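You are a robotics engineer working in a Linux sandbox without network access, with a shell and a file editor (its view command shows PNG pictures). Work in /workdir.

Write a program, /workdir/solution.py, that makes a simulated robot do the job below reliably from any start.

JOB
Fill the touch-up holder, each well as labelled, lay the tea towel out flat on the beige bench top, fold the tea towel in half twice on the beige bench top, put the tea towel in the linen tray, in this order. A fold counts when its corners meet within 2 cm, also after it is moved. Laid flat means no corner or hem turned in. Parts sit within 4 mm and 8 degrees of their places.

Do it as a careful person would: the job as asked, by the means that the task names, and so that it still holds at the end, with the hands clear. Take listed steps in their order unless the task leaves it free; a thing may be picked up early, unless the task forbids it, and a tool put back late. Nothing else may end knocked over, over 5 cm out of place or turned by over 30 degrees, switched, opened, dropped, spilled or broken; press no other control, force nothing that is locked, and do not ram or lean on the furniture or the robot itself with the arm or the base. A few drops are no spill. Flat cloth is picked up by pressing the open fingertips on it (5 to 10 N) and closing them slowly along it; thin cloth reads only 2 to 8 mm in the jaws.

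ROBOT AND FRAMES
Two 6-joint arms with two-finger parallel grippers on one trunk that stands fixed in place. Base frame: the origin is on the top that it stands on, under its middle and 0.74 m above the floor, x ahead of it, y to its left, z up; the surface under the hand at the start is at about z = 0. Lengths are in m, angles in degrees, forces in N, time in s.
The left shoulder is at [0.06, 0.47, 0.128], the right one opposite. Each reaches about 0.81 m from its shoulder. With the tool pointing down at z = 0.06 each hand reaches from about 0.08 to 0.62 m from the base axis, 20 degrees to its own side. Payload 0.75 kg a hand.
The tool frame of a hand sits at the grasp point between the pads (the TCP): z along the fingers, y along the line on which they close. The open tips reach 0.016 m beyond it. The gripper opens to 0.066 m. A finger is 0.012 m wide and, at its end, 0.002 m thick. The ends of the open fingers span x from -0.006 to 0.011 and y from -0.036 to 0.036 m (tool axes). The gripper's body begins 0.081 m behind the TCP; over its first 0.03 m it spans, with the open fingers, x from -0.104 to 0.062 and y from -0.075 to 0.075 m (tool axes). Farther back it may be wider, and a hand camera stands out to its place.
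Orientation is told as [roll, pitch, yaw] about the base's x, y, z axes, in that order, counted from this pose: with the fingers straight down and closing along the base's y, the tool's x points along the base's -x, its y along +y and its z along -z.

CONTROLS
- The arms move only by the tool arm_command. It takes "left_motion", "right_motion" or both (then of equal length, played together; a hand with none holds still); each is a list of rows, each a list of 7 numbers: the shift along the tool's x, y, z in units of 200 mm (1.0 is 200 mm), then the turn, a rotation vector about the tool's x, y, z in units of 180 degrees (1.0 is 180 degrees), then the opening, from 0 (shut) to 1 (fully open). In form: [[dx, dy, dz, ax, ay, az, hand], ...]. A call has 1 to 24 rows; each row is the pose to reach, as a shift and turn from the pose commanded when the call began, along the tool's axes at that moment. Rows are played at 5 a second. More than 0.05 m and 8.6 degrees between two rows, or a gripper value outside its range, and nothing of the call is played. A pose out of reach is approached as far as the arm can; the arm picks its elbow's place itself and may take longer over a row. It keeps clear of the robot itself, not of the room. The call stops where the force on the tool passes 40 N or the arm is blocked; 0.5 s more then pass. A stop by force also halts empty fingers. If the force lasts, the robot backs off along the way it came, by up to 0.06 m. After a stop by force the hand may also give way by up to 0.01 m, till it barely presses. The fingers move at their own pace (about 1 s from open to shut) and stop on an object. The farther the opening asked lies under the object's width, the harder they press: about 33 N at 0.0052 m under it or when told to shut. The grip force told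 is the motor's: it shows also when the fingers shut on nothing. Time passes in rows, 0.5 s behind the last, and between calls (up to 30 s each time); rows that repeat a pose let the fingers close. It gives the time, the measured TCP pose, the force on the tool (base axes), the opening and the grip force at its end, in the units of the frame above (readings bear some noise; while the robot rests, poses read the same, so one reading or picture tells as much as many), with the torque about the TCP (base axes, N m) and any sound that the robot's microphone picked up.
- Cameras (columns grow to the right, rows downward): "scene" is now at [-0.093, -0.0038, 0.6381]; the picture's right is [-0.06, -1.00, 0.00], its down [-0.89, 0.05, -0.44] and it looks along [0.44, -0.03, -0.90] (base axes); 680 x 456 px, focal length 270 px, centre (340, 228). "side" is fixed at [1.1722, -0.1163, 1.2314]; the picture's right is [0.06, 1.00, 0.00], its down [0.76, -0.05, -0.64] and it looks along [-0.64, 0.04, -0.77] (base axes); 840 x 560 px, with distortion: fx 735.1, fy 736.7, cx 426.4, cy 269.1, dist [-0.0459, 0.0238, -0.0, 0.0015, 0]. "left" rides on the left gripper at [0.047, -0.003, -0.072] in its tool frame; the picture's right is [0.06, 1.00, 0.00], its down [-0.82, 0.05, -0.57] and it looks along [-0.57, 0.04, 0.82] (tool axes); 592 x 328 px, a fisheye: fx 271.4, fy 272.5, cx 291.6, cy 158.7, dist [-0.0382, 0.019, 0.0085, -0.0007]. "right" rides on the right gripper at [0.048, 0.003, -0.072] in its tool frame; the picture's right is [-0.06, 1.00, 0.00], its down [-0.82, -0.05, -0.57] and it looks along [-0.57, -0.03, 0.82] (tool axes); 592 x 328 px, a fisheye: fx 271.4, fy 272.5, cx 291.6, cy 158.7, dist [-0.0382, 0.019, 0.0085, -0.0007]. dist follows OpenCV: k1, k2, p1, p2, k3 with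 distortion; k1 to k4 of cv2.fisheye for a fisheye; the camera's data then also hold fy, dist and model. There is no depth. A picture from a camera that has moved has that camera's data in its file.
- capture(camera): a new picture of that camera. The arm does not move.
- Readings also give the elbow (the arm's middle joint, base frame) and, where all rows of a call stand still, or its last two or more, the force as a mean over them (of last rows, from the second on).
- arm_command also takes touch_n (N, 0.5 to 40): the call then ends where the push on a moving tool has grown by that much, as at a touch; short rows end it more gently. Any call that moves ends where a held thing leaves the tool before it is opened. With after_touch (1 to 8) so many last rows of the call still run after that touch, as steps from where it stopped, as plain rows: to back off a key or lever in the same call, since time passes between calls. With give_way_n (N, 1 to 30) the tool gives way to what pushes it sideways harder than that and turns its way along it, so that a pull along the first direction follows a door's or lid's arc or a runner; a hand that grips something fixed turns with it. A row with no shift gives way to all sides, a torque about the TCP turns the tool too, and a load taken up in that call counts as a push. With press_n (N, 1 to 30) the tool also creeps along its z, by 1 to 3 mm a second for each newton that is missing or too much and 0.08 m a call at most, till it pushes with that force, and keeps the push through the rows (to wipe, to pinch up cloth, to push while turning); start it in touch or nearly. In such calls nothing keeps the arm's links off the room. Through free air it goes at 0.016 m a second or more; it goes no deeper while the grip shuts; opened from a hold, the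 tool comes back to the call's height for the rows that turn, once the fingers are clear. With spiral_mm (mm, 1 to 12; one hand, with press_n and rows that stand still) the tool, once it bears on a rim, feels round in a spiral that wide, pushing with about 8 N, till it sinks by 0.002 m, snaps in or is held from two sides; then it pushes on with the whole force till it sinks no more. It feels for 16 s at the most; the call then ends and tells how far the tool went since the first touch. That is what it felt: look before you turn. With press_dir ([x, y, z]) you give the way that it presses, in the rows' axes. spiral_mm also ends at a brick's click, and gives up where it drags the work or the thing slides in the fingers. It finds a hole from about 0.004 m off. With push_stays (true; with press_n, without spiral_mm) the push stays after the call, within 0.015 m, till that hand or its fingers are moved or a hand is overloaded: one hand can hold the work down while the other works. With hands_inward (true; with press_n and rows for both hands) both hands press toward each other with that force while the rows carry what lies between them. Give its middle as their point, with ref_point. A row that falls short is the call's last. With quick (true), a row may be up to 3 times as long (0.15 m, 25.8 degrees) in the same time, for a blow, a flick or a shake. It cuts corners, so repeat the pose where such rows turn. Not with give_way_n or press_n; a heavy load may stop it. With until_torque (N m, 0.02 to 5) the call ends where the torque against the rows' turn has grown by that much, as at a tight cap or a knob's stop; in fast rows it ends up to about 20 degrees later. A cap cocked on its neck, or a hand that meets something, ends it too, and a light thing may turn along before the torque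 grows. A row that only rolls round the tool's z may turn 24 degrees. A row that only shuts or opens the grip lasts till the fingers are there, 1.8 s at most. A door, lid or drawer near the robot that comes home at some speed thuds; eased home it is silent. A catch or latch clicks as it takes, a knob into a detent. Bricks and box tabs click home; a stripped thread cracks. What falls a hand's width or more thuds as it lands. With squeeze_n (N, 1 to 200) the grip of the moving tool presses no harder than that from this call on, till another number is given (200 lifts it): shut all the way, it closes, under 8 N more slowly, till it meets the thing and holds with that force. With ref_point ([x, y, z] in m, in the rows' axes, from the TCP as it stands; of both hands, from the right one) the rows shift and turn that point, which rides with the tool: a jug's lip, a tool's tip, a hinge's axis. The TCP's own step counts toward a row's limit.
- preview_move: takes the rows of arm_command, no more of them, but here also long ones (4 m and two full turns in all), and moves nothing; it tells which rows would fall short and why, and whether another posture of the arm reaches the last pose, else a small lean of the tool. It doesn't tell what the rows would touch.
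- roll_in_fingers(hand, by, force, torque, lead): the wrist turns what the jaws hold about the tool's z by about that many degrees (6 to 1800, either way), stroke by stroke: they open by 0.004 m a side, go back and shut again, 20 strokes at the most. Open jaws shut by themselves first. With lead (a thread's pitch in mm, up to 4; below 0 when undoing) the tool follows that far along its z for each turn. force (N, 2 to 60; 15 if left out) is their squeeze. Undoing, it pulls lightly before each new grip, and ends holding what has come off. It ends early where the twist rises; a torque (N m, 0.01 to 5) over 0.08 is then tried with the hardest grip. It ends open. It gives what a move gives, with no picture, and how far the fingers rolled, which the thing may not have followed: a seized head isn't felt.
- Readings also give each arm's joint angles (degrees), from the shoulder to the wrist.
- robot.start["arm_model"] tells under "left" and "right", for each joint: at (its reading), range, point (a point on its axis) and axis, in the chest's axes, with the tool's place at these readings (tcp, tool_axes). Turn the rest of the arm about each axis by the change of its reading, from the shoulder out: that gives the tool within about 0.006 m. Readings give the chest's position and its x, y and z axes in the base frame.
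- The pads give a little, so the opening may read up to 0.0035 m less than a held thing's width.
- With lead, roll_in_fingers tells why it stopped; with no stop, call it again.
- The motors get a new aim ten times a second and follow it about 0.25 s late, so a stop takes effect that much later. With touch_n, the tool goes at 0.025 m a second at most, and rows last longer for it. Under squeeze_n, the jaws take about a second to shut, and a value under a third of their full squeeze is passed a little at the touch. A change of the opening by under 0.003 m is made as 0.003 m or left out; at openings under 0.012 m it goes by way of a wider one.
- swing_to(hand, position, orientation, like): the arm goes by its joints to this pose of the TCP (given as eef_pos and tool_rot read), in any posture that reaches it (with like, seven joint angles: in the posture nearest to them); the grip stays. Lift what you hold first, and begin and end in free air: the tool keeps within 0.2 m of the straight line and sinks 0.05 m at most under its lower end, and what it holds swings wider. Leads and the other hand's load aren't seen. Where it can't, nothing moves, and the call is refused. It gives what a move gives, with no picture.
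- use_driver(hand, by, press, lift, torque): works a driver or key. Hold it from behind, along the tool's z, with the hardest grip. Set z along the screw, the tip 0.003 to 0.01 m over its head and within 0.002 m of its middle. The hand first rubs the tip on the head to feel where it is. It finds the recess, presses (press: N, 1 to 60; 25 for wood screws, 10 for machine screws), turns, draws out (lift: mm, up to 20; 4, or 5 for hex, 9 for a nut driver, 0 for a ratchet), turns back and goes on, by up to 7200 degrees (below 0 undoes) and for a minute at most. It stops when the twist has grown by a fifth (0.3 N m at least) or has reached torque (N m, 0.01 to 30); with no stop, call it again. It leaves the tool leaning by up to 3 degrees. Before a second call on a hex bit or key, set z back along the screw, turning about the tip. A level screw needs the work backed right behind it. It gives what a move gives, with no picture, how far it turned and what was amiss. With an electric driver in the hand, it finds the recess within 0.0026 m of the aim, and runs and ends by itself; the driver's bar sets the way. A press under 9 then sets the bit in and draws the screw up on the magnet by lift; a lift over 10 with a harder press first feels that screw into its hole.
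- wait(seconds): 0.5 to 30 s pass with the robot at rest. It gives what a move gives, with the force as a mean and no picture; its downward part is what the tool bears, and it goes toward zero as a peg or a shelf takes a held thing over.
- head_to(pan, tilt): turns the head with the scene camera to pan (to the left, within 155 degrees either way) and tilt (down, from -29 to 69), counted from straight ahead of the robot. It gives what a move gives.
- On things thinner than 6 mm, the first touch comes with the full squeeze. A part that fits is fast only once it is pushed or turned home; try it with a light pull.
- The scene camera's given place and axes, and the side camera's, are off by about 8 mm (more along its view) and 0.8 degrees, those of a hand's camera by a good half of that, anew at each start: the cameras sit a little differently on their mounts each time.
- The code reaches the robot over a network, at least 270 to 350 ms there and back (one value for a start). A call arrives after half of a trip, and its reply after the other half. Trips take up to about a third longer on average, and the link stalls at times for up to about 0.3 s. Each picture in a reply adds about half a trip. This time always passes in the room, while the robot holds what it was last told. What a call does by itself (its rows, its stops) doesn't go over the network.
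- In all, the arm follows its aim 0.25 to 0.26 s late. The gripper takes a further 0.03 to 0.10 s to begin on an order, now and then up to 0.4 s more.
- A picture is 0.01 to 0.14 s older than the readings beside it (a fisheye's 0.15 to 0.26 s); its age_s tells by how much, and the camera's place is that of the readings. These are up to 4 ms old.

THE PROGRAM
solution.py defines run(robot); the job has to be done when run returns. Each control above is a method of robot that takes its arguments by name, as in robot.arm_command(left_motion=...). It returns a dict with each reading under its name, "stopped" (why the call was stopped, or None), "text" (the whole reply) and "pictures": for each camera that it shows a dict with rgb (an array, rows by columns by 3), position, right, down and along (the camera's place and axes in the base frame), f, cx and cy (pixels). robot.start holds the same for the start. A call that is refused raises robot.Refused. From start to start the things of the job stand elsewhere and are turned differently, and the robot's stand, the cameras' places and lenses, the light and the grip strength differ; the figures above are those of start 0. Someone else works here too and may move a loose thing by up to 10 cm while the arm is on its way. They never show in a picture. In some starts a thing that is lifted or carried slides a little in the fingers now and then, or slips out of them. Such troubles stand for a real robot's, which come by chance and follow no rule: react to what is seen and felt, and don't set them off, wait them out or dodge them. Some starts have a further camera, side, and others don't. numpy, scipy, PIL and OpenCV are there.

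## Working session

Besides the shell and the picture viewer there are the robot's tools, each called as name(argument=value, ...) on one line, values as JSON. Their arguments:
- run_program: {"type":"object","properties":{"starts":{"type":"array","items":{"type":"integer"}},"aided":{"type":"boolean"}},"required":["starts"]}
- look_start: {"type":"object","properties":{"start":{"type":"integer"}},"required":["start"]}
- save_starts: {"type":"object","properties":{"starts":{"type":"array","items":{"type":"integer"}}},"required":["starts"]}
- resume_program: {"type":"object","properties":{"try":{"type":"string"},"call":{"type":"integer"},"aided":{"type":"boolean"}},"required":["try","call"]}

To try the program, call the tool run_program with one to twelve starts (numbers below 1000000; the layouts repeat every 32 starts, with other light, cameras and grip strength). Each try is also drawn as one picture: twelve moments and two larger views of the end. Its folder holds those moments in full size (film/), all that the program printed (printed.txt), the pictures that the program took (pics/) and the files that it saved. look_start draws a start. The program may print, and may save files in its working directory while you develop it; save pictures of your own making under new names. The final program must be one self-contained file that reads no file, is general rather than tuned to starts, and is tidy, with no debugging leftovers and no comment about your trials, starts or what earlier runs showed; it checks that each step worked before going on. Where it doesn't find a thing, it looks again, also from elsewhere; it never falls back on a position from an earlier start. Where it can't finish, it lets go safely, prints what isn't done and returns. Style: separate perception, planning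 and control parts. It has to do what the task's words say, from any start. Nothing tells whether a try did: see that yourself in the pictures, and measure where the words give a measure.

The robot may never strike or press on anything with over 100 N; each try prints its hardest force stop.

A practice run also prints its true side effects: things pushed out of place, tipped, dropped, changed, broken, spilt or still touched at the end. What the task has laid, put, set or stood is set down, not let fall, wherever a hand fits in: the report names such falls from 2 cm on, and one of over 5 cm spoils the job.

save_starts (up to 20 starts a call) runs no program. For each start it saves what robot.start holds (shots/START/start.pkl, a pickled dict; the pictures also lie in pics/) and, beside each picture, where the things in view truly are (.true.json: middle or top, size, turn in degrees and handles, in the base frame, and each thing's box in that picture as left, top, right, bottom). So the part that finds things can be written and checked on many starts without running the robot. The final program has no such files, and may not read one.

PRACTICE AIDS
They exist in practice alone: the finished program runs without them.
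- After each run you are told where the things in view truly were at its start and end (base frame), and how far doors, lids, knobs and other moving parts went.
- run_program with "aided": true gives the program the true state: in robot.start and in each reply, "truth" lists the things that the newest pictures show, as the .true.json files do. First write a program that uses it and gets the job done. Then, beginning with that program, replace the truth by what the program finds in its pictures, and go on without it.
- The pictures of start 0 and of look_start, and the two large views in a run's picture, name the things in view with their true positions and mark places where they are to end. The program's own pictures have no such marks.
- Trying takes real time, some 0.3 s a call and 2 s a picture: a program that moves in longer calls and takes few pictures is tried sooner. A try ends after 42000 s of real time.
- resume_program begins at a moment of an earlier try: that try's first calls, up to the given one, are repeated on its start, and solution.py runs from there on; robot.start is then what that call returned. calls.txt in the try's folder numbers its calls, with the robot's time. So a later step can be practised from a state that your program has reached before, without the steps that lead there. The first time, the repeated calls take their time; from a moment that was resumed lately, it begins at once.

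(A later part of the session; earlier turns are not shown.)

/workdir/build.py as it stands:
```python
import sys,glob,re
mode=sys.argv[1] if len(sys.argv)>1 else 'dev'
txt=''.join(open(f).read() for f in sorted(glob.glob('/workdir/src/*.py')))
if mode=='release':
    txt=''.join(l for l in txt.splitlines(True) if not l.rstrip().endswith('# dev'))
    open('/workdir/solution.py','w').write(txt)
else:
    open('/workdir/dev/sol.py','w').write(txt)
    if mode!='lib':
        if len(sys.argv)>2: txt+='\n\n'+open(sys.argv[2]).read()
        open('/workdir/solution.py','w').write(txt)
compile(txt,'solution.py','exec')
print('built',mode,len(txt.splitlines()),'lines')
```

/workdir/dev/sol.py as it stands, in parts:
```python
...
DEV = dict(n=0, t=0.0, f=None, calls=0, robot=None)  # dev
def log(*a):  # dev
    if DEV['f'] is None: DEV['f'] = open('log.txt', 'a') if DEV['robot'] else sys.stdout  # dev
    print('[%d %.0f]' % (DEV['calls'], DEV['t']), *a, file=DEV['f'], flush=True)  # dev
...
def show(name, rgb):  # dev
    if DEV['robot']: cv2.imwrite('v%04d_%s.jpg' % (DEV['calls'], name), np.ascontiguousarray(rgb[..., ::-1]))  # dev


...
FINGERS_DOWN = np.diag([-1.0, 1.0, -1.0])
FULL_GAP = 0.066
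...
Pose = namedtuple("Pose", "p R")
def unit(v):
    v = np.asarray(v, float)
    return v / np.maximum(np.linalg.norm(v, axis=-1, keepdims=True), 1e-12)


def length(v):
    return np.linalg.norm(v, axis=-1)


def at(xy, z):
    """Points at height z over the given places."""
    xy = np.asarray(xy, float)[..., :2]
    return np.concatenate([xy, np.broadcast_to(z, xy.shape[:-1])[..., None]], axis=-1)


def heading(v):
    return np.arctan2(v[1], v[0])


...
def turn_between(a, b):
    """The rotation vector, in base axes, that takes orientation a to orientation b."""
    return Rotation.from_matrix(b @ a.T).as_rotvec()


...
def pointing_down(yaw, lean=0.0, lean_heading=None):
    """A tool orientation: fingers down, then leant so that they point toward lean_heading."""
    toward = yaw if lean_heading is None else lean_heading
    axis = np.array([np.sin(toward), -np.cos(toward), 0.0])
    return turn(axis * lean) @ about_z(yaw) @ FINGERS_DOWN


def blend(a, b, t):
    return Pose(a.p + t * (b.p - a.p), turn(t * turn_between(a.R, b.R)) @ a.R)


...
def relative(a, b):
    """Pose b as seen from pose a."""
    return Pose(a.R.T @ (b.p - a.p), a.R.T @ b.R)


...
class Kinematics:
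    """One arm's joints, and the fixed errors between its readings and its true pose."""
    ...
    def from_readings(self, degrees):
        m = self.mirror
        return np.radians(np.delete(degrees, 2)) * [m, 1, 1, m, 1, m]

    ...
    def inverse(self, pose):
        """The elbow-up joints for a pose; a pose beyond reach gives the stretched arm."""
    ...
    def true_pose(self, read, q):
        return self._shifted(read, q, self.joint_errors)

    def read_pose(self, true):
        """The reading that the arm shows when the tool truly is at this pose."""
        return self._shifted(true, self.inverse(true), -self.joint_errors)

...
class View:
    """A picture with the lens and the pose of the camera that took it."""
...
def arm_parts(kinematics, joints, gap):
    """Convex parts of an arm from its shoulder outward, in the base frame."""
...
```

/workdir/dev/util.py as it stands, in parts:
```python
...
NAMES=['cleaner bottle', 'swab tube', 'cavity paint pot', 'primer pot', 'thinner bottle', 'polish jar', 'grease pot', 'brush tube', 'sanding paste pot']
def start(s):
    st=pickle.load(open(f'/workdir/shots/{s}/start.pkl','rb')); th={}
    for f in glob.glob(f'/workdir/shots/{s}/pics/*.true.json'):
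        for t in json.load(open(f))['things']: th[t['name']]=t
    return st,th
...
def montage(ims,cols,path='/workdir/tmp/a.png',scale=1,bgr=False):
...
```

```bash
cd /workdir && cat src/21_see_holder.py; cat dev/util.py dev/base.py dev/t9.py
```

```text
# ======================================================================================
# Perception: the holder and the containers
# ======================================================================================

Kind = namedtuple("Kind", "name radius height cap_radius shoulder colour hue_tolerance light")

# In the order of the holder's wells, row by row; each well's label has its container's colour.
KINDS = [
    Kind("cleaner bottle", 0.0200, 0.105, 0.0110, 0.078, (70, 138, 76), 0.075, (0.50, 1.4)),
    Kind("swab tube", 0.0135, 0.085, 0.0135, 0.085, (70, 98, 142), 0.075, (0.55, 1.4)),
    Kind("cavity paint pot", 0.0180, 0.060, 0.0180, 0.060, (220, 210, 180), 0.024, (0.83, 1.3)),
    Kind("primer pot", 0.0160, 0.060, 0.0160, 0.060, (138, 134, 121), 0.028, (0.68, 1.2)),
    Kind("thinner bottle", 0.0145, 0.080, 0.0080, 0.058, (112, 72, 46), 0.050, (0.45, 1.3)),
    Kind("polish jar", 0.0190, 0.055, 0.0190, 0.055, (212, 170, 54), 0.060, (0.60, 1.3)),
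    Kind("grease pot", 0.0125, 0.055, 0.0125, 0.055, (172, 62, 50), 0.065, (0.55, 1.3)),
    Kind("brush tube", 0.0115, 0.085, 0.0115, 0.085, (208, 114, 48), 0.052, (0.72, 1.3)),
    Kind("sanding paste pot", 0.0170, 0.056, 0.0170, 0.056, (122, 70, 140), 0.085, (0.50, 1.3)),
]
HOLDER_HALF = np.array([0.094, 0.090])
HOLDER_TOP = 0.032
WELL_FLOOR = 0.006
WELL_PLAY = 0.0007
LABEL_HALF = np.array([0.00575, 0.0253])
WELLS = {kind: np.array([-0.005 + 0.061 * (i // 3 - 1), 0.060 * (i % 3 - 1)]) for i, kind in enumerate(KINDS)}
LABELS = {kind: well + [0.029, 0.0] for kind, well in WELLS.items()}


def flat_pose(xy, yaw=0.0, z=0.0):
    return Pose(at(xy, z), about_z(yaw))


def container_parts(kind, pose):
    """A container's body and cap, given the pose of the middle of its bottom."""
    body = np.vstack([ring(kind.radius, 0.0), ring(kind.radius, kind.shoulder)])
    cap = np.vstack([ring(kind.cap_radius, kind.shoulder), ring(kind.cap_radius, kind.height)])
    return [placed(pose, body), placed(pose, cap)]


def holder_parts(holder):
    return [placed(holder, box(HOLDER_HALF[0] * np.array([-1, 1]), HOLDER_HALF[1] * np.array([-1, 1]),
                               (0.0, HOLDER_TOP)))]


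def holder_look(xy):
    """The colours of the holder's top and of the bench round it, at places in the holder's frame."""
    look = np.where((np.abs(xy) < HOLDER_HALF).all(-1)[..., None], 62.0, BENCH_COLOUR)
    for kind in KINDS:
        look[length(xy - WELLS[kind]) < kind.radius] = 18.0
        look[(np.abs(xy - LABELS[kind]) < LABEL_HALF).all(-1)] = 0.75 * np.array(kind.colour) + 30
    return look.astype(np.float32)


def holder_features(colours):
    light = colours.mean(axis=-1)
    r, g, b = np.moveaxis(colours / (light[..., None] + 60), -1, 0)
    return np.stack([np.tanh((light - 90) / 25), 0.8 * np.tanh((light - 38) / 14),
                     2.5 * (r - g), 2.5 * (b - g)], axis=-1).astype(np.float32)


def search_holder(view, centre, reach, yaws, cell):
    """The holder's rough pose within reach of a place, and how well the picture bears it out."""
    stamp = Chart.around((0, 0), 0.145, cell)
    chart = Chart.around(centre, reach + 0.145, cell)
    colours, seen = chart.draw(view, view.colour, HOLDER_TOP)
    features, seen = holder_features(colours), seen.astype(np.float32)
    best = (-np.inf, None)
    for yaw in yaws:
        local = stamp.places @ about_z(yaw)[:2, :2]
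        inside = (np.abs(local) < HOLDER_HALF + 0.022).all(-1)
        look = holder_features(cv2.GaussianBlur(holder_look(local), (0, 0), 0.5))
        mean = look[inside].mean(axis=0)
        weights = (look - mean) * inside[..., None]
        agreement = cv2.matchTemplate((features - mean) * seen[..., None], weights, cv2.TM_CCORR)
        possible = cv2.matchTemplate(seen, (weights ** 2).sum(axis=-1), cv2.TM_CCORR)
        score = agreement / (possible + 0.15 * (weights ** 2).sum())
        index = np.unravel_index(score.argmax(), score.shape)
        if score[index] > best[0]:
            best = (score[index], flat_pose(chart.low + cell * np.array(index) - stamp.low, yaw))
    return best[1], best[0]


def holder_edges(eye):
    """Edge points on the holder's top, with the directions in which it gets brighter there."""
    points, brighter = [], []
    for kind in KINDS:
        rim = direction(np.arange(24) * np.pi / 12)
        points.append(WELLS[kind] + rim * (kind.radius + WELL_PLAY))
        brighter.append(rim)
    frames = [(LABELS[kind], LABEL_HALF, -1.0, (8, 2)) for kind in KINDS] + [(np.zeros(2), HOLDER_HALF, 1.0, (24, 24))]
    for centre, half, sign, counts in frames:
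        for axis, side in itertools.product((0, 1), (-1, 1)):
            if sign > 0 and side * eye[axis] > half[axis] - 0.005:
                continue
            out = side * np.eye(2)[axis]
            along = np.linspace(-0.85, 0.85, counts[axis] + 2)[1:-1, None] * half * np.eye(2)[1 - axis]
            points.append(centre + out * half + along)
            brighter.append(np.tile(sign * out, (len(along), 1)))
    return at(np.vstack(points), HOLDER_TOP), at(np.vstack(brighter), 0.0)


def pivoted(pose, pivot, error):
    """A pose shifted by error[:3] and turned by error[3:] about a pivot."""
    R = turn(error[3:])
    return Pose(pivot + error[:3] + R @ (pose.p - pivot), R @ pose.R)


def fit_view_to_holder(view, holder, pivot, spread, reaches):
    """The correction of the view's pose that lines it up with the holder, and the edge points that fit."""
    points, brighter = holder_edges(relative(holder, view.pose).p)
    points, brighter = placed(holder, points), brighter @ holder.R.T
    along = np.cross(UP, brighter)

    def edges(error):
        pose = pivoted(view.pose, pivot, error)
        uv, ahead, out = (view.pixels((p - pose.p) @ pose.R)
                          for p in (points, points + 0.001 * along, points + 0.001 * brighter))
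        normals = left_of(unit(ahead - uv))
        return uv, normals * np.sign((normals * (out - uv)).sum(1))[:, None]

    error, fits = fit_edges(view, np.sqrt(view.colour.max(axis=2)), edges, spread, reaches, 0.35)
    return error, points[fits], np.abs(brighter[fits, :2]).sum(axis=0).min()


def disc(radius, cell, inner=-1.0):
    distance = length(Chart.around((0, 0), radius, cell).places)
    kernel = ((distance <= radius) & (distance > inner)).astype(np.float32)
    return kernel / kernel.sum()


def coloured_like(view, kind):
    """An image of how well each pixel fits the container's colour; the towel's blue is more cyan."""
    blue, violet = blue_tint(view.colour)
    return likeness(view.colour, kind.colour, kind.hue_tolerance, *kind.light) * ((blue < 0.06) | (violet > 0.51))


def top_scores(view, kind, chart, foot=0.0):
    """For each place of a chart, how much it looks as if this container stood there."""
    fit = coloured_like(view, kind)
    top, seen = chart.draw(view, fit, foot + kind.height)
    waist, _ = chart.draw(view, fit, foot + 0.5 * (kind.shoulder + kind.height) - 0.010)
    inside = cv2.filter2D(top * seen, -1, disc(kind.cap_radius - 0.001, chart.cell))
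    beside = cv2.filter2D(top, -1, disc(kind.cap_radius + 0.006, chart.cell, kind.cap_radius + 0.001))
    around = cv2.filter2D(top, -1, disc(kind.radius + 0.022, chart.cell, kind.radius + 0.008))
    if kind.cap_radius == kind.radius:
        return inside - 0.6 * beside - 0.8 * around
    body = cv2.filter2D(waist * seen, -1, disc(kind.radius - 0.002, chart.cell))
    return 0.6 * inside + 0.4 * body - 0.25 * beside - 0.8 * around


def find_standing(view, kind, chart, free):
    """Where the container most likely stands among the chart's free places, and how surely."""
    scores = np.where(free, top_scores(view, kind, chart), -1.0)
    index = np.unravel_index(scores.argmax(), scores.shape)
    return chart.places[index], scores[index]


def circle_edges(view, pose, radius, z, angles):
    """Pixel positions and outward normals along a circle round a pose's z axis."""
    out = at(direction(angles), 0.0)
    points = radius * out + z * UP
    uv = view.project(placed(pose, points))
    normals = left_of(unit(view.project(placed(pose, points + 0.001 * np.cross(UP, out))) - uv))
    outward = view.project(placed(pose, points + 0.001 * out)) - uv
    return uv, normals * np.sign((normals * outward).sum(1))[:, None]


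def unlike_top(view, kind, pose):
    """An image of how much each pixel differs from the middle of the container's top."""
    middle = np.vstack([ring(0.3 * kind.cap_radius, kind.height), ring(0.6 * kind.cap_radius, kind.height)])
    own = np.median(view.sample(view.colour, view.project(placed(pose, middle))), axis=0)
    hue = length(chromaticity(view.colour) - chromaticity(own)) / kind.hue_tolerance
    light = np.log((view.colour.sum(axis=2) + 20) / (own.sum() + 20)) / 0.25
    return np.tanh(0.5 * np.hypot(hue, light)).astype(np.float32)


def refine_standing(view, kind, xy, foot=0.0):
    """The container's place from the rim of its top, or None if no such rim shows there."""
    angles = np.arange(48) * np.pi / 24

    def edges(x):
        return circle_edges(view, flat_pose(xy + x[:2], z=foot + x[2]), kind.cap_radius + x[3], kind.height, angles)

    size = np.ptp(edges(np.zeros(4))[0], axis=0).max() / (2 * kind.cap_radius)
    reaches = np.array([0.005, 0.003, 0.002, 0.0015]) * size
    x, fits = fit_edges(view, unlike_top(view, kind, flat_pose(xy, z=foot)), edges,
                        [0.005, 0.005, 0.0015, 0.0004], reaches, 0.04)
    log('  refine', kind.name, x * 1000, fits.mean())  # dev
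    return xy + x[:2] if fits.mean() > 0.55 else None
import sys; sys.path.insert(0,'/workdir/dev')
from sol import *
import json,glob
NAMES=['cleaner bottle', 'swab tube', 'cavity paint pot', 'primer pot', 'thinner bottle', 'polish jar', 'grease pot', 'brush tube', 'sanding paste pot']
def start(s):
    st=pickle.load(open(f'/workdir/shots/{s}/start.pkl','rb')); th={}
    for f in glob.glob(f'/workdir/shots/{s}/pics/*.true.json'):
        for t in json.load(open(f))['things']: th[t['name']]=t
    return st,th
def rpy(v): return Rotation.from_euler('xyz',v,degrees=True).as_matrix()@FINGERS_DOWN
def montage(ims,cols,path='/workdir/tmp/a.png',scale=1,bgr=False):
    ims=[np.ascontiguousarray(i if i.ndim==3 else np.dstack([i]*3)) for i in ims]
    H=max(i.shape[0] for i in ims); W=max(i.shape[1] for i in ims)
    ims=[np.pad(i,((0,H-i.shape[0]),(0,W-i.shape[1]),(0,0))) for i in ims]
    while len(ims)%cols: ims.append(ims[0]*0)
    M=np.vstack([np.hstack(ims[i:i+cols]) for i in range(0,len(ims),cols)])
    if scale!=1: M=cv2.resize(M,None,fx=scale,fy=scale,interpolation=cv2.INTER_AREA if scale<1 else cv2.INTER_CUBIC)
    cv2.imwrite(path,M if bgr else M[...,::-1])
import numpy as np, time, os, pickle
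from scipy.spatial.transform import Rotation as Rot
np.set_printoptions(suppress=True,precision=4,linewidth=200)
R0=np.diag([-1.,1.,-1.])
def rot(rpy): return Rot.from_euler('xyz',rpy,degrees=True).as_matrix()@R0
LOG=[]
class Arm:
    def __init__(s,robot,side):
        s.r=robot; s.side=side
        s.p=np.array(robot.start[side+'_eef_pos']); s.R=rot(robot.start[side+'_tool_rot']); s.g=robot.start[side+'_finger_gap']/0.066
        s.g=min(max(s.g,0),1)
        s.o=robot.start
    def go(s,p=None,R=None,g=None,step=0.04,hold=0,**kw):
        p=s.p if p is None else np.array(p,float); R=s.R if R is None else R; g=s.g if g is None else g
        d=s.R.T@(p-s.p); rv=Rot.from_matrix(s.R.T@R).as_rotvec(degrees=True)
        n=int(max(1,np.ceil(np.linalg.norm(d)/step),np.ceil(np.linalg.norm(rv)/8)))
        rows=[list(d*(i+1)/n/0.2)+list(rv*(i+1)/n/180)+[g] for i in range(n)]
        rows+= [rows[-1]]*hold
        t=time.time()
        o=s.r.arm_command(**{s.side+'_motion':rows},**kw)
        s.p,s.R,s.g=p,R,g
        m=np.array(o[s.side+'_eef_pos'])
        if o['stopped']: s.p=m
        s.o=o
        print(s.side,'cmd',p.round(4),'err',((m-p)*1000).round(1),o[s.side+'_tool_rot'],'F',o[s.side+'_contact_force'],'gap',o[s.side+'_finger_gap'],o[s.side+'_grip_force'],'stop',o['stopped'],'t',o['t'],'real %.1f'%(time.time()-t))
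        return o
    def snap(s):
        o=s.r.capture(camera=s.side)
        LOG.append(dict(side=s.side,cmd=(s.p.copy(),s.R.copy()),o={k:v for k,v in s.o.items() if k!='pictures'},cap=o))
        return o
from util import *
import sol
np.set_printoptions(precision=1)
for s in range(32):
    st,th=start(s)
    v=View(st['pictures']['scene'])
    for side in ('left','right'):
        k=Kinematics(side); block(v,arm_parts(k,k.from_readings(st[side+'_joint angles']),0.066))
    balance(v,bench_colour_in(v))
    t=time.time()
    h,sc=search_holder(v,(0.3,0.15),0.35,np.radians(np.arange(0,360,6)),0.006)
    t1=time.time()-t
    hc=np.array(th['touch-up holder']['centre'][:2])
    ch=Chart((-0.1,-0.25),(0.64,0.64),0.003)
    free=(np.abs((ch.places-h.p[:2])@h.R[:2,:2])>HOLDER_HALF).any(-1)&(length(ch.places)>0.06)&(length(ch.places-[0.06,0.47])>0.1)
    far,left=find_bench(v); free&=(ch.places[...,0]<far)&(ch.places[...,1]<left); bt=th['beige bench top']['top']
    out=['%d %d'%((far-bt[0]-0.34)*1000,(left-bt[1]-0.695)*1000)]; sh=h.p[:2]-hc if abs(heading(h.R[:,0]))<1 else 0
    for kind in KINDS:
        scs=np.where(free,top_scores(v,kind,ch),-1); d=length(ch.places-0.8*sh-th[kind.name]['centre'][:2])
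        j=np.unravel_index(np.where(d<0.03,scs,-1).argmax(),d.shape)
        o=np.where(d>0.04,scs,-1); jo=np.unravel_index(o.argmax(),d.shape)
        if scs[j]-o[jo]<0.2: out.append('%s %.2f/%.2f'%(kind.name[:5],scs[j],o[jo])+' at %.2f %.2f'%tuple(ch.places[jo]))
    print(s,' | '.join(out))
```

View /workdir/start0/pics/000_scene.png

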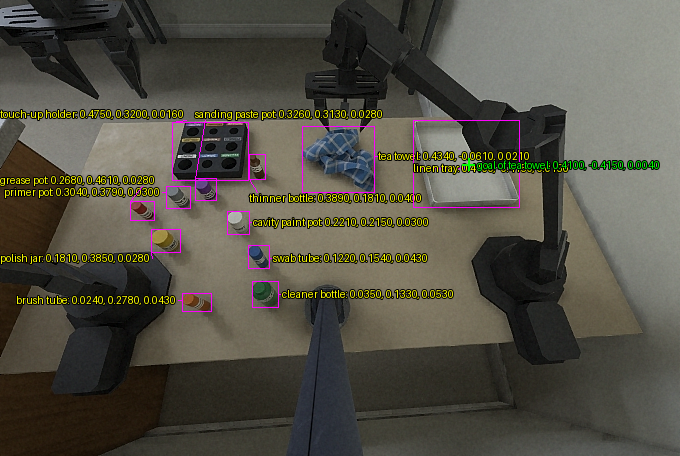

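View /workdir/start0/pics/000_side.png

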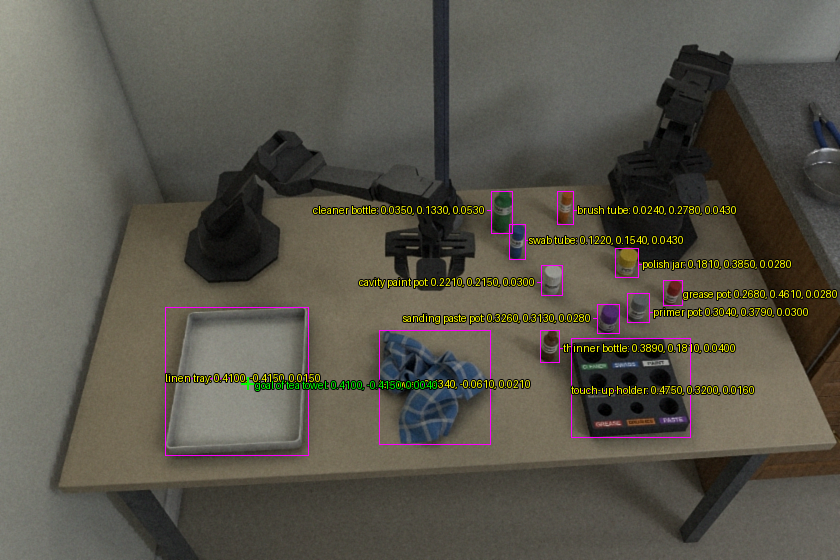

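```bash
cd /workdir && cat shots/0/pics/000_scene.true.json | python3 -c "
import json,sys
d=json.load(sys.stdin)
for k,v in d.items():
    if k!='things': print(k,v)
for t in d['things']:
    if 'tea' in t['name'] or 'tray' in t['name'] or 'bench' in t['name'] or 'cleaner' in t['name'] or 'holder' in t['name']: print(t)
"; ls runs/005_start14 runs/003_start0; cat runs/003_start0/printed.txt | head -40; cat tmp/t5.py
```

```text
time_s 0.0
{'name': 'cleaner bottle', 'centre': [0.035, 0.133, 0.053], 'size': [0.04, 0.04, 0.105], 'yaw': -175.0, 'tilt': 0, 'foot_top_z': [0.0, 0.105], 'box': [252, 281, 278, 307]}
{'name': 'tea towel', 'centre': [0.434, -0.061, 0.021], 'corners': [[0.314, -0.132, 0.01], [0.432, -0.151, 0.018], [0.562, -0.065, 0.009], [0.45, 0.058, 0.014]], 'top_z': 0.068, 'own_corners': [[0.446, -0.108, 0.002], [0.314, -0.132, 0.01], [0.495, 0.01, 0.03], [0.559, -0.116, 0.001]], 'lies_open': 0.22, 'box': [302, 126, 374, 192]}
{'name': 'beige bench top', 'top': [0.26, -0.02, 0.0], 'size': [1.39, 0.68], 'yaw': 90.0}
{'name': 'tray', 'top': [0.41, -0.415, 0.004], 'size': [0.234, 0.294], 'yaw': 90.0}
{'name': 'touch-up holder', 'centre': [0.475, 0.32, 0.016], 'size': [0.18, 0.188, 0.032], 'yaw': 90.0, 'tilt': 0, 'foot_top_z': [0.0, 0.032], 'box': [172, 122, 248, 180]}
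{'name': 'linen tray', 'centre': [0.41, -0.415, 0.015], 'size': [0.24, 0.3, 0.03], 'yaw': 90.0, 'tilt': 0, 'foot_top_z': [0.0, 0.03], 'box': [413, 120, 519, 207]}
runs/003_start0:
calls.txt
film
film.png
pics
printed.txt
solution.py

runs/005_start14:
calls.txt
film
film.png
log.pkl
log.txt
pics
printed.txt
solution.py
/workdir/runs/003_start0 ['Refused', 'start']
left cmd [0.45 0.32 0.2 ] err [-2.8 -0.1  2. ] [0.3, 0.5, 0.0] F [-4.5, 2.8, -1.7] gap 0.066 0.1 stop None t 1.7 real 1.0 []
t: 1.7
left_eef_pos: [0.4472, 0.3199, 0.202]
left_tool_rot: [0.3, 0.5, 0.0]
left_contact_force: [-4.5, 2.8, -1.7]
left_ft_torque: [0.05, 0.13, -0.01]
left_finger_gap: 0.066
left_grip_force: 0.1
left_joint angles: [21.2, 11.3, 0.0, 80.3, -0.1, 88.9, 21.1]
left_elbow: [0.169, 0.427, 0.41]
right_eef_pos: [0.3507, -0.0512, 0.2185]
right_tool_rot: [-0.7, 0.4, 0.0]
right_contact_force: [-1.1, -1.5, -1.5]
right_ft_torque: [-0.01, -0.01, 0.01]
right_finger_gap: 0.066
right_grip_force: 0.0
right_joint angles: [55.2, 35.9, 0.0, 38.2, 0.0, 106.7, 55.1]
right_elbow: [0.188, -0.2859, 0.3361]
left joints allow a turn about the tool's z of: [190.0, -150.0]
chest position: [0.0001, 0.0001, 0.1282]
chest axes: [[1.0, 0.0, 0.0], [0.0, 1.0, 0.0], [0.0, 0.0, 1.0]]
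head pan, tilt: [-3.2, 63.6]
dict_keys(['stopped', 'text', 't', 'left_eef_pos', 'left_tool_rot', 'left_contact_force', 'left_ft_torque', 'left_finger_gap', 'left_grip_force', 'left_joint angles', 'left_elbow', 'right_eef_pos', 'right_tool_rot', 'right_contact_force', 'right_ft_torque', 'right_finger_gap', 'right_grip_force', 'right_joint angles', 'right_elbow', "left joints allow a turn about the tool's z of", 'chest position', 'chest axes', 'head pan, tilt', 'truth', 'pictures'])
taken 0.7407090663909912
left cmd [0.47 0.32 0.12] err [ 2.1 -0.8  8.1] [-0.1, -0.4, -0.1] F [1.2, -0.1, 2.4] gap 0.066 0.1 stop None t 3.7 real 0.9 []
left cmd [0.47 0.32 0.08] err [ 3.3 -0.9  8.3] [0.0, -0.3, -0.1] F [0.8, 0.5, 2.0] gap 0.066 0.1 stop None t 5.5 real 0.7 []
left cmd [0.47 0.32 0.08] err [ 3.1 -1.8  4.6] [-0.3, -0.4, 0.0] F [1.6, -0.8, 1.9] gap 0.033 0.0 stop None t 8.1 real 1.1 []
left cmd [0.47 0.32 0.08] err [ 2.3 -2.1  4. ] [-0.2, -0.3, 0.0] F [-0.3, 0.1, 1.1] gap 0.0 25.1 stop None t 11.1 real 1.3 []
left cmd [0.3  0.4  0.25] err [ 4.  -2.9 -2.6] [-0.1, 0.3, -0.1] F [2.9, -1.6, 1.1] gap 0.066 0.1 stop None t 13.8 real 1.3 []
t: 15.3
left_eef_pos: [0.303, 0.3977, 0.2476]
left_tool_rot: [-0.1, 0.5, -0.1]
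left_contact_force: [3.9, -1.8, 1.4]
left_ft_torque: [0.02, -0.11, -0.03]
left_finger_gap: 0.066
left_grip_force: 0.1
left_joint angles: [16.4, -19.6, 0.0, 106.4, 0.2, 93.7, 16.3]
left_elbow: [0.0171, 0.4829, 0.431]
right_eef_pos: [0.3511, -0.0511, 0.2188]
import pickle,numpy as np
from scipy.spatial.transform import Rotation as Rot
from scipy.optimize import least_squares
np.set_printoptions(suppress=True,precision=2,linewidth=200)
out=pickle.load(open('tmp/cal.pkl','rb'))
R0=np.diag([-1.,1.,-1.])
def frames(q):
    q=np.radians(q); az=-q[0]; Rz=Rot.from_euler('z',az).as_matrix(); S=np.array([0.06,0.47,0.128])
    Ry=lambda a:Rot.from_euler('y',a).as_matrix()
    E=S+Rz@Ry(q[1])@[0.06,0,0.3]; F=Rz@Ry(q[1]+q[3]); W=E+F@[0,0,0.3]
    G=F@Rot.from_euler('z',-q[4]).as_matrix(); H=G@Ry(q[5])
    return [(S,np.array([0,0,-1.])),(S,Rz[:,1]),(E,Rz[:,1]),(W,-F[:,2]),(W,G[:,1]),(W,-H[:,2])],W+H@[0,0,0.2]
for s,L in out.items():
    A=[];b=[];rows=[]
    for i,(p,R,p0,Rr,o,inl,n) in enumerate(L):
        tcp=np.array(o['left_eef_pos']); dR=R@Rr.T; tt=p+dR@(tcp-p0); w=Rot.from_matrix(dR).as_rotvec()
        Rt=Rot.from_euler('xyz',o['left_tool_rot'],degrees=True).as_matrix()@R0
        fr,t2=frames(o['left_joint angles'])
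        if s==1: print(i,'%.2f'%inl,(tt-tcp)*1000,np.degrees(w),(t2-tcp)*1000,np.array(o['left_joint angles']))
        if inl<0.7: continue
        J=np.array([np.r_[np.cross(a,tcp-c),a] for c,a in fr]).T
        Mt=np.zeros((6,6)); Mt[:3,:3]=Rt; Mt[3:,3:]=Rt
        A.append(np.c_[J,Mt,np.eye(6)[:,:3]]); b.append(np.r_[tt-tcp,w])
    A=np.array(A); b=np.array(b); Wt=np.array([1000]*3+[250]*3)
    for cols in (range(6),range(12),range(15)):
        cols=list(cols)
        AA=(A*Wt[:,None]).reshape(-1,15)[:,cols]; bb=(b*Wt).ravel()
        x=np.linalg.solve(AA.T@AA+np.eye(len(cols))*2000,AA.T@bb)
        r=(b-A[:,:,cols]@x)
        print(s,'joint',np.degrees(x[:6]),'mount',x[6:9]*1000,np.degrees(x[9:12]),x[12:]*1000,'rms',r[:,:3].std(0)*1000,np.degrees(r[:,3:].std(0)))
```

```bash
cd /workdir/dev && cat > t11.py <<'E'
from util import *
th,LOG=pickle.load(open('../runs/005_start14/log.pkl','rb'))
print(len(LOG))
order=[8,6,2,5,3,4,7,1,0]
ims=[]
for j in (0,5,8):
    for k in (0,1,3,4):
        i=j*7+k
        if i<len(LOG): ims.append(LOG[i]['cap']['pictures']['left']['rgb'])
montage([ims[r+4*c] for r in range(4) for c in range(3) if r+4*c<len(ims)],3)
E
python3 t11.py; cat ../runs/005_start14/solution.py
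```

```text
63
import sys; sys.path.insert(0,'/workdir/dev')
from base import *
import base,io,contextlib
def run(robot):
  with open('log.txt','w') as f, contextlib.redirect_stdout(f):
    L=Arm(robot,'left'); Rr=Arm(robot,'right')
    th={t['name']:t for t in robot.start['truth']}
    h=np.array(th['touch-up holder']['centre']); h[2]=0
    Rr.go([0.3,-0.35,0.25],rot([0,0,0]))
    names=['cleaner bottle', 'swab tube', 'cavity paint pot', 'primer pot', 'thinner bottle', 'polish jar', 'grease pot', 'brush tube', 'sanding paste pot']
    for i in [8,6,2,5,3,4,7,1,0]:
        t=th[names[i]]; c=np.array(t['centre']); H=t['size'][2]; D=t['size'][0]
        az=np.degrees(np.arctan2(c[1]-0.47,c[0]-0.06)); R=rot([0,0,az])
        o=robot.swing_to(hand='left',position=[c[0],c[1],0.17],orientation=[0,0,az],like=L.o['left_joint angles']); print(o['text'].splitlines()[0:3],o['text'].splitlines()[-1])
        L.p=np.array([c[0],c[1],0.17]); L.R=R
        L.go([c[0],c[1],H+0.04],hold=1); L.snap()
        L.go([c[0],c[1],H-0.012],hold=1); L.snap()
        L.go(g=0,hold=1,squeeze_n=20); L.snap()
        L.go([c[0],c[1],H+0.13],hold=1); L.snap()
        w=h+[-0.005+0.061*(i//3-1),0.06*(i%3-1),0]
        L.go([w[0],w[1],H+0.12],rot([0,0,-20]),hold=1)
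        L.go([w[0],w[1],H+0.025],hold=1); L.snap()
        o=L.go(hold=2,press_n=8,spiral_mm=7); print(o['text'].splitlines()[-3:]); L.p=np.array(o['left_eef_pos']); L.snap()
        L.go(g=min(1,(D+0.012)/0.066),hold=1)
        L.go(L.p*[1,1,0]+[0,0,0.17],hold=1); o=L.snap(); L.g=1; L.go()
        print('RESULT',names[i],w,[ (t['centre'],t['tilt']) for t in o['truth'] if t['name']==names[i]])
    pickle.dump((th,LOG),open('log.pkl','wb'))
```

View /workdir/tmp/a.png

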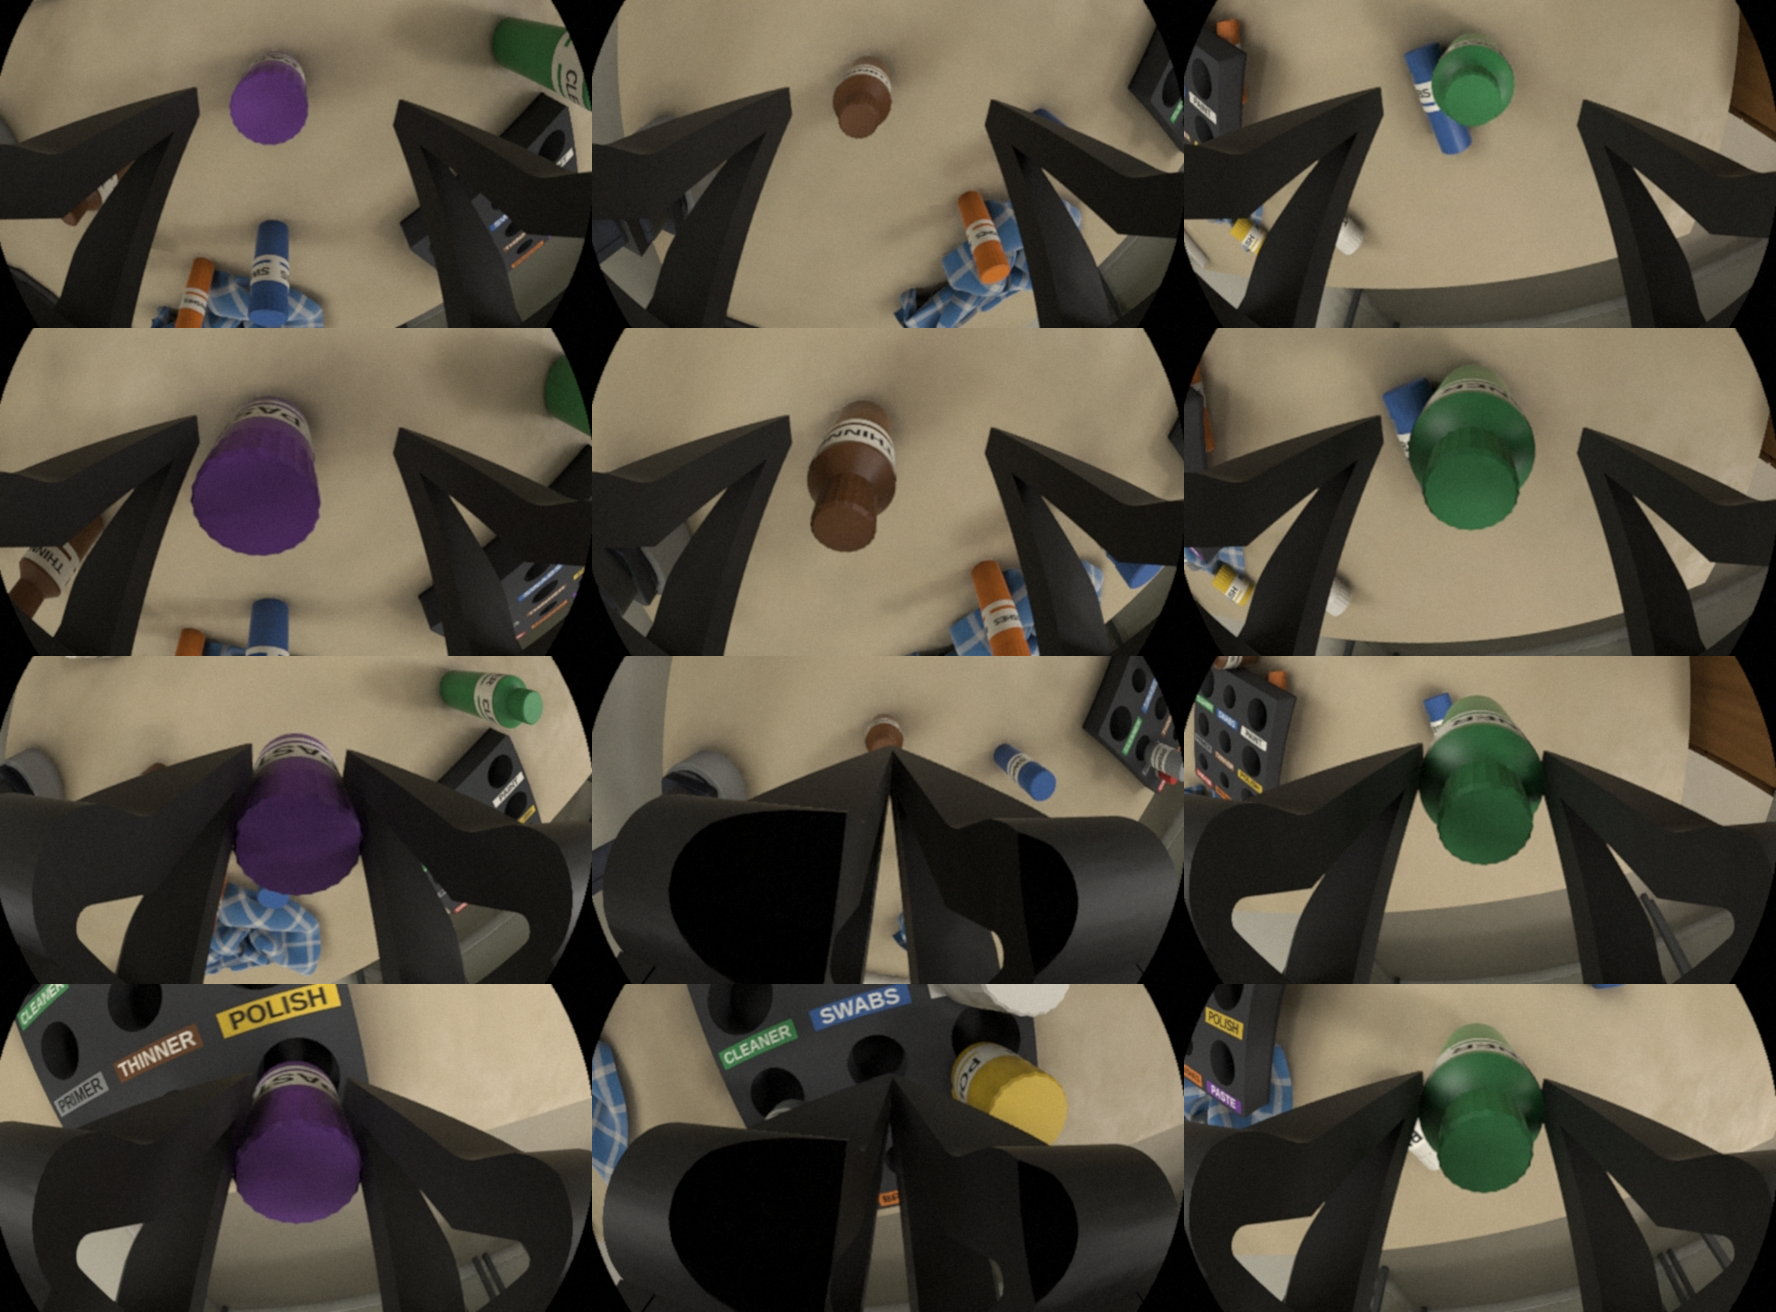

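```bash
cd /workdir && cat > src/40_control.py <<'E'


# ======================================================================================
# Control: moving the arms and taking pictures
# ======================================================================================

ROW_TIME = 0.2
MAX_ROWS = 24
MAX_STEP = 0.045
MAX_TURN = np.radians(8.0)


class Trouble(Exception):
    """A step could not be done."""


class Arm:
    """One arm's latest readings and the pose that it was last told to take."""

    def __init__(self, side, reply):
        self.side = side
        self.kinematics = Kinematics(side)
        self.note(reply)
        self.command, self.command_known = self.read, False
        self.told_gap = min(self.gap, FULL_GAP)

    def note(self, reply):
        def reading(name):
            return np.array(reply[self.side + "_" + name], float)

        R = Rotation.from_euler("xyz", reading("tool_rot"), degrees=True).as_matrix() @ FINGERS_DOWN
        self.read = Pose(reading("eef_pos"), R)
        self.angles = reading("joint angles")
        self.joints = self.kinematics.from_readings(self.angles)
        self.gap = float(reading("finger_gap"))
        self.force = reading("contact_force")

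    @property
    def pose(self):
        """Where the tool truly is."""
        return self.kinematics.true_pose(self.read, self.joints)

    @property
    def aim(self):
        """Where the tool would truly be if it followed its command exactly."""
        return self.kinematics.true_pose(self.command, self.kinematics.inverse(self.command))

    def parts(self):
        return arm_parts(self.kinematics, self.joints + self.kinematics.joint_errors, self.gap)

    def rows(self, poses, gaps):
        steps = [relative(self.command, pose) for pose in poses]
        return [[*(step.p / 0.2).tolist(), *(Rotation.from_matrix(step.R).as_rotvec() / np.pi).tolist(),
                 float(np.clip(gap / FULL_GAP, 0, 1))] for step, gap in zip(steps, gaps)]


def timed(routes, speed):
    """Poses, one a row, along routes of equally many corners that are to be travelled together."""
    def rows_needed(a, b):
        return max(length(b.p - a.p) / min(speed * ROW_TIME, MAX_STEP), length(turn_between(a.R, b.R)) / MAX_TURN)

    needs = np.max([[rows_needed(a, b) for a, b in zip(route, route[1:])] for route in routes], axis=0)
    reached = np.append(0.0, np.cumsum(needs + 1e-6))
    count = int(np.ceil(reached[-1]))
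    places = np.interp(np.arange(1, count + 1) / count * reached[-1], reached, np.arange(len(reached)))
    legs = np.minimum(places.astype(int), len(needs) - 1)
    return [[blend(route[leg], route[leg + 1], place - leg) for leg, place in zip(legs, places)] for route in routes]


class Rig:
    """The robot's controls, in true poses."""

    def __init__(self, robot):
        self.robot = robot
        self.left, self.right = self.arms = [Arm(side, robot.start) for side in ("left", "right")]
        self.head_error = np.zeros(6)
        self.bench_colours = {}
        DEV['robot'] = robot; DEV['rig'] = self  # dev

    def call(self, control, **arguments):
        DEV['calls'] += 1  # dev
        reply = getattr(self.robot, control)(**arguments)
        if "left_eef_pos" in reply:
            for arm in self.arms:
                arm.note(reply)
        DEV['t'] = reply.get('t', DEV['t']); DEV['reply'] = reply  # dev
        if reply.get('truth'): DEV.setdefault('truth', {}).update({t['name']: t for t in reply['truth']})  # dev
        if reply['stopped']: log('   stopped:', reply['stopped'])  # dev
        return reply

    def play(self, tracks, gaps, **options):
        """Plays each arm's poses (as read) with its openings; returns why it stopped early, if it did."""
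        count = len(next(iter(tracks.values())))
        size = int(np.ceil(count / np.ceil(count / MAX_ROWS)))
        for first in range(0, count, size):
            part = slice(first, first + size)
            motions = {arm.side + "_motion": arm.rows(poses[part], gaps[arm][part]) for arm, poses in tracks.items()}
            stopped = self.call("arm_command", **motions, **options)["stopped"]
            for arm, poses in tracks.items():
                arm.command, arm.told_gap = poses[part][-1], gaps[arm][part][-1]
                if stopped or "press_n" in options:
                    arm.command, arm.command_known = arm.read, False
            if stopped:
                return stopped
        return None

    def travel(self, routes, speed=0.22, gap=None, rest=0, **options):
        """Takes each arm through its true poses; rest rows at the end stand still."""
        tracks = timed([[arm.command] + [arm.kinematics.read_pose(pose) for pose in route]
                        for arm, route in routes.items()], speed)
        tracks = {arm: track + track[-1:] * rest for arm, track in zip(routes, tracks)}
        gaps = {arm: [arm.told_gap if gap is None else gap] * len(track) for arm, track in tracks.items()}
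        return self.play(tracks, gaps, **options)

    def move(self, arm, *route, **options):
        return self.travel({arm: route}, **options)

    def shift(self, arm, offset, **options):
        """Moves the command by an offset in base axes."""
        aim = arm.aim
        return self.move(arm, Pose(aim.p + offset, aim.R), **options)

    def grip(self, arms, gap, rows=1, **options):
        """Takes the fingers to a gap, evenly over some rows."""
        gaps = {arm: np.linspace(min(arm.gap, FULL_GAP), gap, rows + 1)[1:] for arm in arms}
        return self.play({arm: [arm.command] * rows for arm in arms}, gaps, **options)

    def swing(self, arm, pose):
        """Goes to a nearby pose by the joints, which also makes the command known again."""
        read = arm.kinematics.read_pose(pose)
        orientation = Rotation.from_matrix(read.R @ FINGERS_DOWN).as_euler("xyz", degrees=True)
        stopped = self.call("swing_to", hand=arm.side, position=read.p.tolist(), orientation=orientation.tolist(),
                            like=arm.angles.tolist())["stopped"]
        arm.command, arm.command_known = (arm.read, False) if stopped else (read, True)
        return stopped

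    def regain_command(self, arm):
        if not arm.command_known:
            self.swing(arm, arm.aim)

    def capture(self, camera):
        return View(self.call("capture", camera=camera)["pictures"][camera])
E
mkdir -p exp && cat > exp/common.py <<'E'
def snapall(rig, name, cams=('scene','side')):
    ims=[]
    for c in cams:
        try: ims.append(rig.capture(c).rgb)
        except Exception as e: pass
    H=max(i.shape[0] for i in ims)
    show(name, np.hstack([np.pad(i,((0,H-i.shape[0]),(0,0),(0,0))) for i in ims]))
    t=DEV['truth'].get('tea towel')
    if t: log(name,'own',t['own_corners'],'open',t['lies_open'],'top',t['top_z'])
    return np.array(t['own_corners'])
def state(a): log(a.side,'pos',a.read.p,'err',(a.read.p-a.command.p)*1000,'F',a.force,'gap',a.gap)
def azimuth(a,p): return heading(np.asarray(p)[:2]-a.kinematics.shoulder[:2])
def pinch0(rig,a,xy,yaw,gap=0.035,press=6):
    R=pointing_down(yaw)
    rig.move(a,Pose(at(xy,0.12),R),gap=gap); rig.regain_command(a)
    rig.move(a,Pose(at(xy,0.035),R))
    rig.move(a,Pose(at(xy,0.0),R),touch_n=5); state(a)
    rig.grip([a],0.0,rows=8,press_n=press); state(a); log(DEV['reply']['text'].splitlines()[-2:])
E
cat > exp/e1.py <<'E'
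exec(open('/workdir/exp/common.py').read())
def run(robot):
    rig=Rig(robot); L,R=rig.arms
    rig.swing(L,Pose(np.array([0.35,0.5,0.28]),pointing_down(0)))
    rig.swing(R,Pose(np.array([0.3,-0.4,0.25]),pointing_down(0)))
    c=snapall(rig,'start')
    i=int(np.argmin(c[:,2]+0.02*c[:,0])); cen=c.mean(0)
    xy=c[i,:2]+0.012*unit(cen-c[i])[:2]
    pinch0(rig,R,xy,azimuth(R,xy))
    snapall(rig,'pinched',('scene','right'))
    az=azimuth(R,[0.38,-0.1])
    for z,lean in ((0.2,0),(0.35,30),(0.5,60),(0.62,80)):
        rig.move(R,Pose(np.array([0.38,-0.1,z]),pointing_down(az,np.radians(lean)))); state(R)
        snapall(rig,'lift')
    rig.call('wait',seconds=2); snapall(rig,'hang',('scene','side','right'))
    rig.move(R,Pose(np.array([0.32,0.12,0.6]),pointing_down(azimuth(R,[0.32,0.12]),np.radians(80))),speed=0.12); state(R)
    snapall(rig,'over')
    rig.move(R,Pose(np.array([0.3,-0.08,0.3]),pointing_down(az,np.radians(30))),Pose(np.array([0.25,-0.3,0.05]),pointing_down(az,0)),speed=0.15); state(R)
    snapall(rig,'laid')
E
python3 build.py dev exp/e1.py && cd dev && python3 - <<'E'
from util import *
for s in range(32):
    st,th=start(s)
    print(s, 'side' in st['pictures'], th['beige bench top']['top'][:2], 'min y cont %.2f'%min(th[n]['centre'][1] for n in NAMES if n in th), th['tea towel']['centre'], th['tea towel']['lies_open'])
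E
```

```text
built dev 822 lines
0 True [0.26, -0.02] min y cont 0.13 [0.434, -0.061, 0.021] 0.22
1 True [0.26, -0.07] min y cont 0.03 [0.381, -0.07, 0.023] 0.22
2 True [0.26, -0.07] min y cont 0.06 [0.38, -0.105, 0.023] 0.22
3 True [0.21, -0.07] min y cont 0.01 [0.422, -0.061, 0.026] 0.2
4 True [0.21, -0.02] min y cont 0.12 [0.357, -0.031, 0.021] 0.25
5 True [0.26, -0.07] min y cont -0.01 [0.433, -0.066, 0.023] 0.24
6 True [0.21, -0.12] min y cont -0.01 [0.348, -0.089, 0.021] 0.25
7 True [0.26, -0.07] min y cont 0.01 [0.472, -0.051, 0.021] 0.26
8 True [0.21, -0.12] min y cont 0.07 [0.323, -0.058, 0.024] 0.21
9 True [0.26, -0.07] min y cont -0.01 [0.454, -0.046, 0.021] 0.24
10 True [0.26, -0.07] min y cont 0.08 [0.447, -0.029, 0.022] 0.24
11 True [0.26, -0.07] min y cont 0.05 [0.39, -0.061, 0.024] 0.22
12 True [0.26, -0.07] min y cont 0.01 [0.449, -0.078, 0.023] 0.23
13 True [0.26, -0.07] min y cont 0.02 [0.357, -0.1, 0.024] 0.22
14 True [0.26, -0.02] min y cont 0.04 [0.368, -0.026, 0.021] 0.27
15 True [0.26, -0.07] min y cont -0.02 [0.358, -0.075, 0.023] 0.22
16 True [0.26, -0.07] min y cont 0.01 [0.388, -0.096, 0.021] 0.26
17 True [0.26, -0.07] min y cont 0.04 [0.367, -0.067, 0.024] 0.25
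18 True [0.21, -0.12] min y cont -0.02 [0.348, -0.139, 0.023] 0.25
19 True [0.21, -0.12] min y cont 0.00 [0.373, -0.113, 0.021] 0.24
20 True [0.26, -0.12] min y cont -0.07 [0.412, -0.126, 0.024] 0.22
21 True [0.26, -0.07] min y cont 0.07 [0.449, -0.028, 0.021] 0.25
22 True [0.26, -0.07] min y cont 0.09 [0.339, -0.054, 0.026] 0.19
23 True [0.26, -0.07] min y cont 0.00 [0.436, -0.105, 0.023] 0.22
24 True [0.26, -0.07] min y cont 0.02 [0.44, -0.042, 0.021] 0.24
25 True [0.26, -0.12] min y cont 0.00 [0.437, -0.105, 0.022] 0.22
26 True [0.26, -0.07] min y cont -0.02 [0.388, -0.059, 0.024] 0.23
27 True [0.26, -0.07] min y cont 0.01 [0.429, -0.059, 0.02] 0.27
28 True [0.21, -0.07] min y cont -0.01 [0.375, -0.023, 0.021] 0.25
29 True [0.26, -0.07] min y cont 0.05 [0.379, -0.087, 0.025] 0.21
30 True [0.26, -0.07] min y cont 0.03 [0.44, -0.073, 0.023] 0.22
31 True [0.26, -0.07] min y cont 0.06 [0.405, -0.064, 0.023] 0.22
```

run_program(starts=[0], aided=true)

```text
start 0: the program ran to its end; ended at 40 s after 32 calls; force stops 0; side effects: tk towel is still touched; picture: runs/006_start0/film.png
truly, at the start (base frame, m): cleaner bottle middle [0.035, 0.133, 0.053], turned -175.0 degrees; swab tube middle [0.122, 0.154, 0.043], turned -133.0 degrees; cavity paint pot middle [0.221, 0.215, 0.03], turned 92.0 degrees; primer pot middle [0.304, 0.379, 0.03], turned -76.0 degrees; thinner bottle middle [0.389, 0.181, 0.04], turned 47.0 degrees; polish jar middle [0.181, 0.385, 0.028], turned 116.0 degrees; grease pot middle [0.268, 0.461, 0.028], turned -78.0 degrees; brush tube middle [0.024, 0.278, 0.043], turned 170.0 degrees; sanding paste pot middle [0.326, 0.313, 0.028], turned -26.0 degrees; tea towel middle [0.434, -0.061, 0.021], its own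 corners [[0.446, -0.108, 0.002], [0.314, -0.132, 0.01], [0.495, 0.01, 0.03], [0.559, -0.116, 0.001]], 22% lying open; beige bench top top [0.26, -0.02, 0.0], turned 90.0 degrees; tray top [0.41, -0.415, 0.004], turned 90.0 degrees; touch-up holder middle [0.475, 0.32, 0.016], turned 90.0 degrees; linen tray middle [0.41, -0.415, 0.015], turned 90.0 degrees
truly, at the end (base frame, m): cleaner bottle middle [0.035, 0.133, 0.053], turned -175.0 degrees; swab tube middle [0.122, 0.154, 0.043], turned -133.0 degrees; cavity paint pot middle [0.221, 0.215, 0.03], turned 92.0 degrees; primer pot middle [0.304, 0.379, 0.03], turned -76.0 degrees; thinner bottle middle [0.389, 0.181, 0.04], turned 47.0 degrees; polish jar middle [0.181, 0.385, 0.028], turned 116.0 degrees; grease pot middle [0.268, 0.461, 0.028], turned -78.0 degrees; brush tube middle [0.024, 0.278, 0.043], turned 170.0 degrees; sanding paste pot middle [0.326, 0.313, 0.028], turned -26.0 degrees; tea towel middle [0.244, -0.353, 0.02], its own corners [[0.242, -0.41, 0.012], [0.373, -0.335, 0.013], [0.36, -0.217, 0.002], [0.204, -0.24, 0.016]], 33% lying open; beige bench top top [0.26, -0.02, 0.0], turned 90.0 degrees; tray top [0.41, -0.415, 0.004], turned 90.0 degrees; linen tray middle [0.41, -0.415, 0.015], turned 90.0 degrees; touch-up holder middle [0.475, 0.32, 0.016], turned 90.0 degrees; steel parts dish middle [0.12, 0.81, 0.191], turned 90.0 degrees
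```

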